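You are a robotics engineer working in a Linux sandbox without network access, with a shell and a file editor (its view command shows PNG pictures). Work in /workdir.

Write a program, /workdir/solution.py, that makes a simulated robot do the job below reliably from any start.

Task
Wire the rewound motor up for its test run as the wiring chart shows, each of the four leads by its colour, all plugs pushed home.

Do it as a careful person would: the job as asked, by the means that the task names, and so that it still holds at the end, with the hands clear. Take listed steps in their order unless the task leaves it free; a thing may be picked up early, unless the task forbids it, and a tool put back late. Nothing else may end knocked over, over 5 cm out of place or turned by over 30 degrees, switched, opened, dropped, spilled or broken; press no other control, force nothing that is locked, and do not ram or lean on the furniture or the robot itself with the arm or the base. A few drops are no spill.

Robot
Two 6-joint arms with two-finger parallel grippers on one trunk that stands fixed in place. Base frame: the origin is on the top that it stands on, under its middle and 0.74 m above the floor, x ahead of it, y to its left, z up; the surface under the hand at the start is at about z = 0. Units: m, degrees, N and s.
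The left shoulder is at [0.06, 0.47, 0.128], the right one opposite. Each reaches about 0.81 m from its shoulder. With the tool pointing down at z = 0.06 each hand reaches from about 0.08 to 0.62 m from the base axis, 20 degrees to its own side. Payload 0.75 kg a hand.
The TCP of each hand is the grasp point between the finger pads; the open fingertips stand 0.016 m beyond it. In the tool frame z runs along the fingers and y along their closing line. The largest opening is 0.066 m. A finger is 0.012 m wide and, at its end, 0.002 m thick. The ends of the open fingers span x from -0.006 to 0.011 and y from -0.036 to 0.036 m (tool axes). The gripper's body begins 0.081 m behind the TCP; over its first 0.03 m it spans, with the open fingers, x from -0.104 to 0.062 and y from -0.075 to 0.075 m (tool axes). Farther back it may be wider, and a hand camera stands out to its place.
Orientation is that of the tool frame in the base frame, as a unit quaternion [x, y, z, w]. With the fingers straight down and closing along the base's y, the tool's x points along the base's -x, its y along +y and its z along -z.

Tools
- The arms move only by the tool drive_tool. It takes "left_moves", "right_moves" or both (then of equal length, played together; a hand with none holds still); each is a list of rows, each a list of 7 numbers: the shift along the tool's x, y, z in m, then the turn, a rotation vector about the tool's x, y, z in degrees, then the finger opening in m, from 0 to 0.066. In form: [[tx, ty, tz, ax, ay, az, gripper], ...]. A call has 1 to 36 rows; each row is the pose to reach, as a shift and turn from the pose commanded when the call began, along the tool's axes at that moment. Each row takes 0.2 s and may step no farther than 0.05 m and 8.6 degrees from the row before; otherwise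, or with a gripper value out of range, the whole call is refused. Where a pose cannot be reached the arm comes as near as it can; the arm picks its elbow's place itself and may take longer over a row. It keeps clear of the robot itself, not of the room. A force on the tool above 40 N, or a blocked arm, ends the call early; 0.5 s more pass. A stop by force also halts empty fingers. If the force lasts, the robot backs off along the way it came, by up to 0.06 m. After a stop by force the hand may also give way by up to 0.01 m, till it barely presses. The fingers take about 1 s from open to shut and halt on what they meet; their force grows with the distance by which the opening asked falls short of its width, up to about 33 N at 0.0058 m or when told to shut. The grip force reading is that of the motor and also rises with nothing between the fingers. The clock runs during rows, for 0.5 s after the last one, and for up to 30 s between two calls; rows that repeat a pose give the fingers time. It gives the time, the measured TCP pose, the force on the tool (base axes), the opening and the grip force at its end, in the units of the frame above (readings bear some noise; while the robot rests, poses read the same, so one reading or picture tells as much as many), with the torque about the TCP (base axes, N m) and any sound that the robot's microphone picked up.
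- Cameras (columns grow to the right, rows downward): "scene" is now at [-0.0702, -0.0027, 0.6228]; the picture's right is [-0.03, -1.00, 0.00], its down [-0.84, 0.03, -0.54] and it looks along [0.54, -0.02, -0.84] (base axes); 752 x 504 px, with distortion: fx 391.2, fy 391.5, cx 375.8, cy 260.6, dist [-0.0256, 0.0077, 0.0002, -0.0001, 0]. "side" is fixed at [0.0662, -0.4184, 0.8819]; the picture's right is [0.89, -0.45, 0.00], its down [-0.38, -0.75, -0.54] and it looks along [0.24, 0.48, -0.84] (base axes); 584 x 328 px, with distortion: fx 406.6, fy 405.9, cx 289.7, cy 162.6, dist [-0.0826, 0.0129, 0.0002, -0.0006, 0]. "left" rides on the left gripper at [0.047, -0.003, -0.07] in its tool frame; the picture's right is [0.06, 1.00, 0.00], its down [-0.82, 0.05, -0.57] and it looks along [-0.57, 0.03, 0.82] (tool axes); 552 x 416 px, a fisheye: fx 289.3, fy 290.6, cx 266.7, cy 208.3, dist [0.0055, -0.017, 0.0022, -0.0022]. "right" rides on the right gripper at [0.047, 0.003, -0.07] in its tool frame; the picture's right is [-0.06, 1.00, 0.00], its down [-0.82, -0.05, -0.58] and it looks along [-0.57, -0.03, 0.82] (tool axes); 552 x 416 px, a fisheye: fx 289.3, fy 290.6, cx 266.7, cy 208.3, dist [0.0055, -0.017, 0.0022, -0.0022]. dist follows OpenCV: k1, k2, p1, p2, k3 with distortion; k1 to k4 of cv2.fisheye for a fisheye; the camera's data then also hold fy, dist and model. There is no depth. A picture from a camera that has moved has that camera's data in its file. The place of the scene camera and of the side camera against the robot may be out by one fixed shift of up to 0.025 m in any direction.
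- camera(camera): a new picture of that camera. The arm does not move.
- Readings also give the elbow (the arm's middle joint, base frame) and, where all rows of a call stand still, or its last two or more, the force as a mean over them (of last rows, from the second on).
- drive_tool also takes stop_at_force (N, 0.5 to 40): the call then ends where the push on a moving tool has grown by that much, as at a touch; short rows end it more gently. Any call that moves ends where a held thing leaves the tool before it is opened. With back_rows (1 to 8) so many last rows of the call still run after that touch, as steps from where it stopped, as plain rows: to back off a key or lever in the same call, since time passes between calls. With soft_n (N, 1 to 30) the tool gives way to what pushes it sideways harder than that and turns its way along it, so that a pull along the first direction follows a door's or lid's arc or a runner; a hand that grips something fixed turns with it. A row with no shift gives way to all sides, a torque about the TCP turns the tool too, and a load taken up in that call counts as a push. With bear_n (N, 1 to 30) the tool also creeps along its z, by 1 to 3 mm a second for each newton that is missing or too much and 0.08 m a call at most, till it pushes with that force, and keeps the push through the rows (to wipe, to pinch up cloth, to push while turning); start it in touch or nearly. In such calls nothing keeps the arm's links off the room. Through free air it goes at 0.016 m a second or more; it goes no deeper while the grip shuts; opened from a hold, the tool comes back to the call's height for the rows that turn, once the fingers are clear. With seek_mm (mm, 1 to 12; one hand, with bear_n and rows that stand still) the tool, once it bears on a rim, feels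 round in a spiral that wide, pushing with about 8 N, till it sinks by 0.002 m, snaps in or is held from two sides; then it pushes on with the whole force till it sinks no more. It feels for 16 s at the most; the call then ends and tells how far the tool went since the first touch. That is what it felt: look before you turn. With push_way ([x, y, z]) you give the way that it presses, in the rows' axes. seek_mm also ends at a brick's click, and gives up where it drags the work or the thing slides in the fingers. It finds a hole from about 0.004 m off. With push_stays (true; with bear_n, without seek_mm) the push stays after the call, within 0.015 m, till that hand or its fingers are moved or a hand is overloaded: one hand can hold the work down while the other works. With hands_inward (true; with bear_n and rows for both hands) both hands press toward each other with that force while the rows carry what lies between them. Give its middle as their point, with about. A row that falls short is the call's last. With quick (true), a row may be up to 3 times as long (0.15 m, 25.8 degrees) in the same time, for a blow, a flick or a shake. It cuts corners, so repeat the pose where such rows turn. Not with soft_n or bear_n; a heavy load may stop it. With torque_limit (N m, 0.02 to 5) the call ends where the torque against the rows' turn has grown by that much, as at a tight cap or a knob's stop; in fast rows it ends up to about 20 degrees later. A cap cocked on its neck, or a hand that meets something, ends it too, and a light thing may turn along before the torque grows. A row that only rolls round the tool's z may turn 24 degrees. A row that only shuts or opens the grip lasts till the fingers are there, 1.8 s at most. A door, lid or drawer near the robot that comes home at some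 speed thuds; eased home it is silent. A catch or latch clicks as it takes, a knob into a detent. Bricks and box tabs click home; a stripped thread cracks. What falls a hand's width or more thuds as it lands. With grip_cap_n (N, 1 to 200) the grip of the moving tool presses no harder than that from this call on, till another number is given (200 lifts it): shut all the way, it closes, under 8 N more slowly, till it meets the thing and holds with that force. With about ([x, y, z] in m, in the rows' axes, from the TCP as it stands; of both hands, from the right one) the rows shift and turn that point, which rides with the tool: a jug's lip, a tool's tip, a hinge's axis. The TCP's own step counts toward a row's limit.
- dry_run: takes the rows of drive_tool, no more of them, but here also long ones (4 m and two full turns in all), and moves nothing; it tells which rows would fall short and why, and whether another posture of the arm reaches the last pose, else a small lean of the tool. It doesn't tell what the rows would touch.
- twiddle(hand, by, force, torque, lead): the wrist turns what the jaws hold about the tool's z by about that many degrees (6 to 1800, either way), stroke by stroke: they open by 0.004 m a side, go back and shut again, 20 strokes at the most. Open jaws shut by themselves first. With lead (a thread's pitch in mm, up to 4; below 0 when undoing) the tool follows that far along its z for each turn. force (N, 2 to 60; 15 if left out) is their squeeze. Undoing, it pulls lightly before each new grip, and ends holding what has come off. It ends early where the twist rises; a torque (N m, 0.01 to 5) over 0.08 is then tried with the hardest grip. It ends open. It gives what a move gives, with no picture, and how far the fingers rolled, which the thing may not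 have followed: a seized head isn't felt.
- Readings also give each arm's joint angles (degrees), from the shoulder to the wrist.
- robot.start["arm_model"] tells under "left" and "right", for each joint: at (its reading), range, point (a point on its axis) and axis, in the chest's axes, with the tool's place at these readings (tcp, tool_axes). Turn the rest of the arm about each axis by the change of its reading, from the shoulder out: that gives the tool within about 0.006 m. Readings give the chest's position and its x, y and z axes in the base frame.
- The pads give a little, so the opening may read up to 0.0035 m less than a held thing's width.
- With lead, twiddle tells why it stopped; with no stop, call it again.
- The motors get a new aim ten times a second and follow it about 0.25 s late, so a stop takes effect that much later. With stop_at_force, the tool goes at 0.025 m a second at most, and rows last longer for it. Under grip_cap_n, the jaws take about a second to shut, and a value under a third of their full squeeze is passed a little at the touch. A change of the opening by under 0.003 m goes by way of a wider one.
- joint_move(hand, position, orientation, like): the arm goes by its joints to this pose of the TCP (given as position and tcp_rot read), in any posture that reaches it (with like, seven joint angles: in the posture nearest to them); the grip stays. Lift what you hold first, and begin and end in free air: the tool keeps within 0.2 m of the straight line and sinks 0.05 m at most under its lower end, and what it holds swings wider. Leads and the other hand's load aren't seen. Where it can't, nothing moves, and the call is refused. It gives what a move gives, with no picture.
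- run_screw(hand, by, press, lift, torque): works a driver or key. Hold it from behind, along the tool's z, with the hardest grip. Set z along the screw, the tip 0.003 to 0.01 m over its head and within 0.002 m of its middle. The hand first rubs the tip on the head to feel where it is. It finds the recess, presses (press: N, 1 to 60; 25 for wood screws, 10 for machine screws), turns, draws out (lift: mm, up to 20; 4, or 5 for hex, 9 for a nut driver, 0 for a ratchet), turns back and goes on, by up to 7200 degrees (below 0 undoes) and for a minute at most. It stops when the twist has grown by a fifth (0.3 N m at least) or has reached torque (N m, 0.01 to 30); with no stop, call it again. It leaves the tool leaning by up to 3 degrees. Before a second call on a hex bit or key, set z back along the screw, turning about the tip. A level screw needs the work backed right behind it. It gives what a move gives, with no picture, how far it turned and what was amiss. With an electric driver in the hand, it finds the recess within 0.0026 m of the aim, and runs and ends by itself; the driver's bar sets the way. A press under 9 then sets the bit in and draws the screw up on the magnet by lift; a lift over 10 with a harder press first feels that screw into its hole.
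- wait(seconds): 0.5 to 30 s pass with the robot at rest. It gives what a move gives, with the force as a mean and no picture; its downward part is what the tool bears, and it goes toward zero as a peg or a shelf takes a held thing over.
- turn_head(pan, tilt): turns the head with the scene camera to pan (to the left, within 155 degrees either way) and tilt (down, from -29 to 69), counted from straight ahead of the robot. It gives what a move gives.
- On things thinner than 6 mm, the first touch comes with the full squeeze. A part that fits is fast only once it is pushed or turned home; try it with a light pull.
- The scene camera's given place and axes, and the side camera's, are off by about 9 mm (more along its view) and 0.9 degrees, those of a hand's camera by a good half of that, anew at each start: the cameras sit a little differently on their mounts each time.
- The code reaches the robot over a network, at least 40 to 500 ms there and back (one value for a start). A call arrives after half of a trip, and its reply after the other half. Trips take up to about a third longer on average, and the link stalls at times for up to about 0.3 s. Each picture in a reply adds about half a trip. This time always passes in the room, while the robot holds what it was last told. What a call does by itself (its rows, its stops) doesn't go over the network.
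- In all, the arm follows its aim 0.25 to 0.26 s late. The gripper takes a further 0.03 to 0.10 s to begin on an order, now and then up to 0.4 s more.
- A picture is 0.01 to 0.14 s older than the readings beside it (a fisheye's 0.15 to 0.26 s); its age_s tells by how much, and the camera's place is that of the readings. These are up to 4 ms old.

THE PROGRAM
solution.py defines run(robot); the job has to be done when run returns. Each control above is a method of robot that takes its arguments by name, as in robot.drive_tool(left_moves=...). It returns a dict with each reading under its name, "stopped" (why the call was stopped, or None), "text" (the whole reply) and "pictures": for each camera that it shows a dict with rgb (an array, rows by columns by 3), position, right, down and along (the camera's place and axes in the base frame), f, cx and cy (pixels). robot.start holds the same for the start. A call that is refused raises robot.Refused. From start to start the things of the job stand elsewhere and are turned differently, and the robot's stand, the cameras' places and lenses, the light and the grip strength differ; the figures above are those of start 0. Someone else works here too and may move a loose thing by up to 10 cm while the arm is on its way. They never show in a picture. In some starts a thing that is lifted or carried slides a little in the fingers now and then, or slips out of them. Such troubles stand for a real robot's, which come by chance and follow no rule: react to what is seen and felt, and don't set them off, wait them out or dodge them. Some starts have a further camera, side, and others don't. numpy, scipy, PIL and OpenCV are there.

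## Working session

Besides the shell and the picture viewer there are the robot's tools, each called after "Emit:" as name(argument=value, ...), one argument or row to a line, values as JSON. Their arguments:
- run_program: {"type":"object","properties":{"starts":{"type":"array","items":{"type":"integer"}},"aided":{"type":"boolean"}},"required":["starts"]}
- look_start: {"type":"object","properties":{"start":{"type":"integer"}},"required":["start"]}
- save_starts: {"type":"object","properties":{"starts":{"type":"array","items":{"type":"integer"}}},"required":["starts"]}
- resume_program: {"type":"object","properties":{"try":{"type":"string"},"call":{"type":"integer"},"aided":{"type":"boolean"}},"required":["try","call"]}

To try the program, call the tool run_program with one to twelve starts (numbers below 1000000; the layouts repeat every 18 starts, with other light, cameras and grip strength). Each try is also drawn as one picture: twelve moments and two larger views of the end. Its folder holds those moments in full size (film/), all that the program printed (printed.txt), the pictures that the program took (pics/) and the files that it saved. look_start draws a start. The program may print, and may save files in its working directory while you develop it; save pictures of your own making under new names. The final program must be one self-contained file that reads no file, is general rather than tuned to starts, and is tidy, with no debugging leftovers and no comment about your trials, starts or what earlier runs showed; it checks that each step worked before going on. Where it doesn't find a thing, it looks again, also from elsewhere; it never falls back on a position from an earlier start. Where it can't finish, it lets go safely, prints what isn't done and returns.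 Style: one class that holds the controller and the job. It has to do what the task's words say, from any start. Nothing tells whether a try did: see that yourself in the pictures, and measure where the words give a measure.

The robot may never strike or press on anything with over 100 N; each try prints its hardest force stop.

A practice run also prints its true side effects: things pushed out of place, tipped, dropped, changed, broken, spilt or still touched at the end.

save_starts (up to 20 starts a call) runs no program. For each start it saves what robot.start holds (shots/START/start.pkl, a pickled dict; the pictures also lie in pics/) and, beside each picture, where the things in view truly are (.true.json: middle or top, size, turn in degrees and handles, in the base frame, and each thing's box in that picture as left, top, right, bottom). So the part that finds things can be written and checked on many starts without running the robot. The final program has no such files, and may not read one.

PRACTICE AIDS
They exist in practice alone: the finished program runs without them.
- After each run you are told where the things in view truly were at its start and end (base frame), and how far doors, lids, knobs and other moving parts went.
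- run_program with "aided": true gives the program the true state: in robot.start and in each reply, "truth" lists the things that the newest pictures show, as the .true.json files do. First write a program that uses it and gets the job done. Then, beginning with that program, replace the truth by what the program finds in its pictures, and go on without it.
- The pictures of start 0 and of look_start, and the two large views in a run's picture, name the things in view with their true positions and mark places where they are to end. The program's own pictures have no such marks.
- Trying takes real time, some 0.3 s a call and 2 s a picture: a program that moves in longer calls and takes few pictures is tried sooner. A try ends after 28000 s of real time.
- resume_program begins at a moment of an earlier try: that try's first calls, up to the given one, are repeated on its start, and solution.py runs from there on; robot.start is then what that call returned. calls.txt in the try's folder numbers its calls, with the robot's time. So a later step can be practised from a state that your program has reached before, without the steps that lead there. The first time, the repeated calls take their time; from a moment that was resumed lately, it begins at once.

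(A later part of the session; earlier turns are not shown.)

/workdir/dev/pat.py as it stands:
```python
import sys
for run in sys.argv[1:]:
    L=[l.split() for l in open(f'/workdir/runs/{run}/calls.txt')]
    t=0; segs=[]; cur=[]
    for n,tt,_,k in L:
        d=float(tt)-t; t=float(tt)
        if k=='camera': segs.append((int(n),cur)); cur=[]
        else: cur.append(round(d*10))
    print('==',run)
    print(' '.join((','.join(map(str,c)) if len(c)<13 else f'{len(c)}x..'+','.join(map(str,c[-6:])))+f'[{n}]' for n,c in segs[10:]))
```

```bash
cd /workdir && python3 dev/pat.py 046_start99000 046_start99001 046_start99002 046_start99010 046_start99011 047_start99017 047_start523457 047_start99013 | sed -E 's/([0-9]+x)\.\.[0-9,]+/\1/g'
```

```text
== 046_start99000
14,30[21] 34[23] 25[25] 15,15,12,10,13,16[32] 64,28[35] 20[37] 23x[61] 60[63] 36[65] 35[67] 47[69] 57[71] 48[73] 36[75] 38[77] 45[79] 55[81] 49[83] 33[85] 38[87] 45[89] 54[91] 47[93] 31[95] 33[97] 41[99] 46[101] 40[103] 44[105] 62,18[108] 14x[123] 61,10[126] 22[128] 22x[151] 59[153] 31[155] 17[157] 15,14,12,10,12,16[164] 62,20[167] 25[169] 17x[187] 47[189] 31[191] 17[193] 17,11,9,15,12,11,11,17[202] 64,28[205] 23[207] 20x[228] 60[230] 59[232] 18[234] 45[236] 60[238] 18[240] 62,11[243] 27[245] 25[247] 36[249] 45[251] 35[253] 45[255] 65,18[258] 14x[273] 59[275] 21[277] 19x[297] 60[299] 69,11[302] 20[304] 16,15,11,11,12,16[311] 62,39[314] 23[316] 18x[335] 56,14[338] 32[340] 20[342] 16,14,12,10,13,16[349] 63,32[352] 22[354] 22x[377] 60[379] 69[381] 17[383] 13,13,12,11,11,17[390] 64,26[393] 25[395] 18x[414] 60[416] 35[418] 17[420] 14,10,14,13,10,12,16[428] 63,30[431] 21[433] 21x[455] 59[457] 39[459] 21[461] 15,14,13,10,12,16[468] 40[470] 25[472] 43x[516] 22[518] 15[520] 22[522] 18[524] 40,53[527] 17[529] 22[531] 16[533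]
== 046_start99001
11,37[21] 29[23] 18[25] 13,7,12,9,8,9,13[33] 58,18[36] 20[38] 21x[60] 49[62] 48[64] 29[66] 26,8,11,10,7,10,13[74] 59,11[77] 18[79] 28x[108] 57[110] 27[112] 18[114] 14,8,8,7,12,9,8,9,14[124] 59,18[127] 18[129] 33x[163] 56[165] 30[167] 18[169] 11,12,9,8,9,14[176] 42,12,9,18,24[182] 43[184] 14[186] 14,12,9,8,14,14[193] 59,23[196] 21[198] 17x[216] 48,12[219] 29[221] 19[223] 9,11,10,7,8,9,14[231] 59,29[234] 18[236] 24x[261] 57,7[264] 38[266] 15[268] 11,7,12,9,9,9,13[276] 59,29[279] 19[281] 16x[298] 56,8[301] 22[303] 13[305] 10,7,12,9,8,9,14[313] 58,34[316] 18[318] 22x[341] 26[343] 34[345] 23[347] 16x[364] 55,8[367] 26[369] 13[371] 12,11,10,7,10,13[378] 58,30[381] 19[383] 66x[450] 28[452] 40[454] 14x[469] 20[471] 11[473] 16[475] 15[477] 37,41[480] 12[482] 20[484] 12[486]
== 046_start99002
14,30[21] 55[23] 24[25] 20,15,11,11,12,16[32] 63,36[35] 22[37] 21x[59] 59[61] 29[63] 35[65] 40[67] 30[69] 26[71] 36[73] 38[75] 32[77] 24[79] 33[81] 41[83] 30[85] 28[87] 33[89] 39[91] 42[93] 39[95] 54[97] 65,18[100] 14x[115] 64[117] 21[119] 22x[142] 58[144] 65,14[147] 21[149] 14,14,12,10,12,17[156] 62,44[159] 22[161] 17x[179] 58[181] 29[183] 18[185] 16,16,12,10,12,16[192] 63,12[195] 24[197] 21x[219] 60[221] 34[223] 17[225] 15,16,13,10,12,16[232] 61[234] 25[236] 45x[282] 57,14[285] 31[287] 18[289] 14,11,14,12,11,13,16[297] 63,33[300] 22[302] 18x[321] 60[323] 65[325] 16[327] 13,14,12,10,12,17[334] 62,27[337] 24[339] 18x[358] 60[360] 51[362] 15[364] 15,14,12,11,12,16[371] 64,32[374] 22[376] 19x[396] 58[398] 56[400] 17[402] 15,14,12,11,12,16[409] 65,36[412] 22[414] 17x[432] 23[434] 14[436] 20[438] 18[440] 40,45[443] 18[445] 24[447] 16[449]
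== 046_start99010
10,38[21] 31[23] 27[25] 12,8,12,11,8,9,9,14[34] 60,26[37] 18[39] 19x[59] 55[61] 34[63] 29[65] 42[67] 50[69] 33[71] 50[73] 60,15[76] 13x[90] 56[92] 17[94] 20x[115] 55[117] 38[119] 15[121] 11,12,9,8,8,9,14[129] 59,29[132] 18[134] 16x[151] 56,8[154] 23[156] 12[158] 13,12,10,7,8,10,13[166] 59,29[169] 19[171] 20x[192] 57[194] 43[196] 13[198] 12,8,11,10,8,7,10,15[207] 59,30[210] 19[212] 17x[230] 53,11[233] 35[235] 12[237] 12,12,8,9,8,8,10,13[246] 58,30[249] 18[251] 19x[271] 56,8[274] 63[276] 19[278] 11,12,10,7,10,14[285] 60,24[288] 19[290] 20x[311] 48[313] 26[315] 17[317] 19,8,11,10,8,9,14[325] 38,12,11,18,38[331] 42[333] 18[335] 20,12,8,10,7,8,10,14[344] 58,30[347] 17[349] 22x[372] 27[374] 43[376] 16x[393] 55,8[396] 51[398] 13[400] 9,11,10,8,9,14[407] 58,26[410] 19[412] 18x[431] 18[433] 11[435] 19[437] 15[439] 55,50[442] 12[444] 20[446] 12[448]
== 046_start99011
10,39[20] 36[22] 22[24] 18,13,9,9,8,10,16[32] 60,26[35] 17[37] 19x[57] 56,8[60] 33[62] 24[64] 13,12,10,8,10,13[71] 29,12,10,18,19[77] 38[79] 16[81] 11,8,12,10,8,8,10,14[90] 60,18[93] 22[95] 16x[112] 57[114] 24[116] 14[118] 13,12,10,9,8,10,14[126] 59,30[129] 19[131] 18x[150] 57,8[153] 32[155] 14[157] 11,12,10,8,10,14[164] 59,26[167] 19[169] 16x[186] 38,12[189] 38[191] 15[193] 15,8,8,12,10,8,8,9,16[203] 59,10[206] 21[208] 80x[289] 49[291] 11[293] 12,8,12,10,8,8,10,14[302] 58,29[305] 19[307] 21x[329] 57,8[332] 59,16[335] 14[337] 12,8,12,9,8,10,14[345] 60,36[348] 20[350] 20x[371] 56[373] 37[375] 13[377] 12,12,10,8,8,12,14[385] 60,34[388] 18[390] 22x[413] 55,8[416] 20[418] 12[420] 11,12,10,8,8,9,14[428] 59,26[431] 20[433] 17x[451] 19[453] 11[455] 16[457] 16[459] 54,32[462] 13[464] 21[466] 13[468]
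== 047_start99017
11,31[21] 26[23] 15[25] 13,12,10,8,9,10,14[33] 60,26[36] 18[38] 21x[60] 44[62] 28[64] 13[66] 12,12,8,10,8,8,10,14[75] 60,26[78] 20[80] 18x[99] 51[101] 26[103] 14[105] 16,12,10,9,10,14[112] 60,16[115] 19[117] 21x[139] 58,10[142] 65,8[145] 15[147] 14,12,11,9,10,14[154] 60,28[157] 22[159] 19x[179] 42,12[182] 42[184] 13[186] 18,12,10,8,10,14[193] 61,32[196] 20[198] 18x[217] 57[219] 21[221] 31[223] 36[225] 50[227] 46[229] 41[231] 61,16[234] 15x[250] 63,8[253] 20[255] 20x[276] 57,8[279] 54[281] 15[283] 12,8,8,12,10,8,8,10,14[293] 61,30[296] 20[298] 27x[326] 55[328] 44[330] 14[332] 13,12,10,8,10,14[339] 62,34[342] 18[344] 19x[364] 56[366] 41[368] 20[370] 21,12,10,8,8,12,15[378] 32,12,10,20,23[384] 41[386] 16[388] 13,8,8,12,10,8,10,16[397] 34,13,10,18,24[403] 62[405] 31[407] 15,12,10,8,10,14[414] 59,18[417] 22[419] 41x[461] 19[463] 11[465] 19[467] 15[469] 38,38[472] 13[474] 21[476] 14[478]
== 047_start523457
11,28[21] 29[23] 16[25] 11,12,10,7,8,10,13[33] 58,18[36] 18[38] 21x[60] 49[62] 31[64] 12[66] 9,12,10,7,8,10,13[74] 60[76] 20[78] 18x[97] 52[99] 28[101] 13[103] 16,12,14,8,9,14[110] 60,17[113] 19[115] 20x[136] 57,14[139] 44[141] 17[143] 14,11,10,8,10,14[150] 60,40[153] 20[155] 19x[175] 44,12[178] 30[180] 11[182] 17,8,12,9,8,10,13[190] 60,31[193] 19[195] 21x[217] 32[219] 40[221] 14x[236] 57,7[239] 28[241] 30[243] 36[245] 50[247] 46[249] 38[251] 71,17[254] 14x[269] 63,7[272] 19[274] 18x[293] 57,8[296] 68,11[299] 19[301] 11,12,10,7,10,13[308] 60,30[311] 22[313] 20x[334] 44[336] 34[338] 15[340] 8,8,12,10,7,8,8,9,14[350] 58,34[353] 18[355] 19x[375] 56[377] 37[379] 14[381] 13,7,12,13,8,8,7,10,13[391] 59,19[394] 21[396] 32x[429] 29[431] 40[433] 15x[449] 21[451] 12[453] 17[455] 14[457] 39,40[460] 12[462] 19[464] 13[466]
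== 047_start99013
15,30[21] 35[23] 18[25] 17,16,13,11,14,17[32] 65,32[35] 23[37] 22x[60] 59[62] 33[64] 20[66] 15,15,15,11,13,19[73] 65,35[76] 25[78] 18x[97] 61[99] 31[101] 19[103] 20,15,13,12,13,18[110] 66,33[113] 24[115] 21x[137] 63[139] 48[141] 19[143] 19,12,15,13,12,13,17[151] 65,34[154] 24[156] 19x[176] 45,16[179] 47[181] 20[183] 20,16,13,12,13,18[190] 66,38[193] 25[195] 18x[214] 63[216] 62[218] 23[220] 21,16,13,11,15,17[227] 67,23[230] 27[232] 64x[297] 32[299] 39[301] 16x[318] 57[320] 38[322] 18[324] 17,13,15,13,11,13,17[332] 65,33[335] 23[337] 21x[359] 60[361] 59[363] 25[365] 42[367] 33,16,14,11,13,18[374] 67,14[377] 25[379] 18x[398] 24[400] 16[402] 23[404] 35[406] 48,40[409] 20[411] 26[413] 20[415]
```

```bash
cd /workdir && cmp solution.py dev/final_045.py && echo "final unchanged"
```

```text
final unchanged
```

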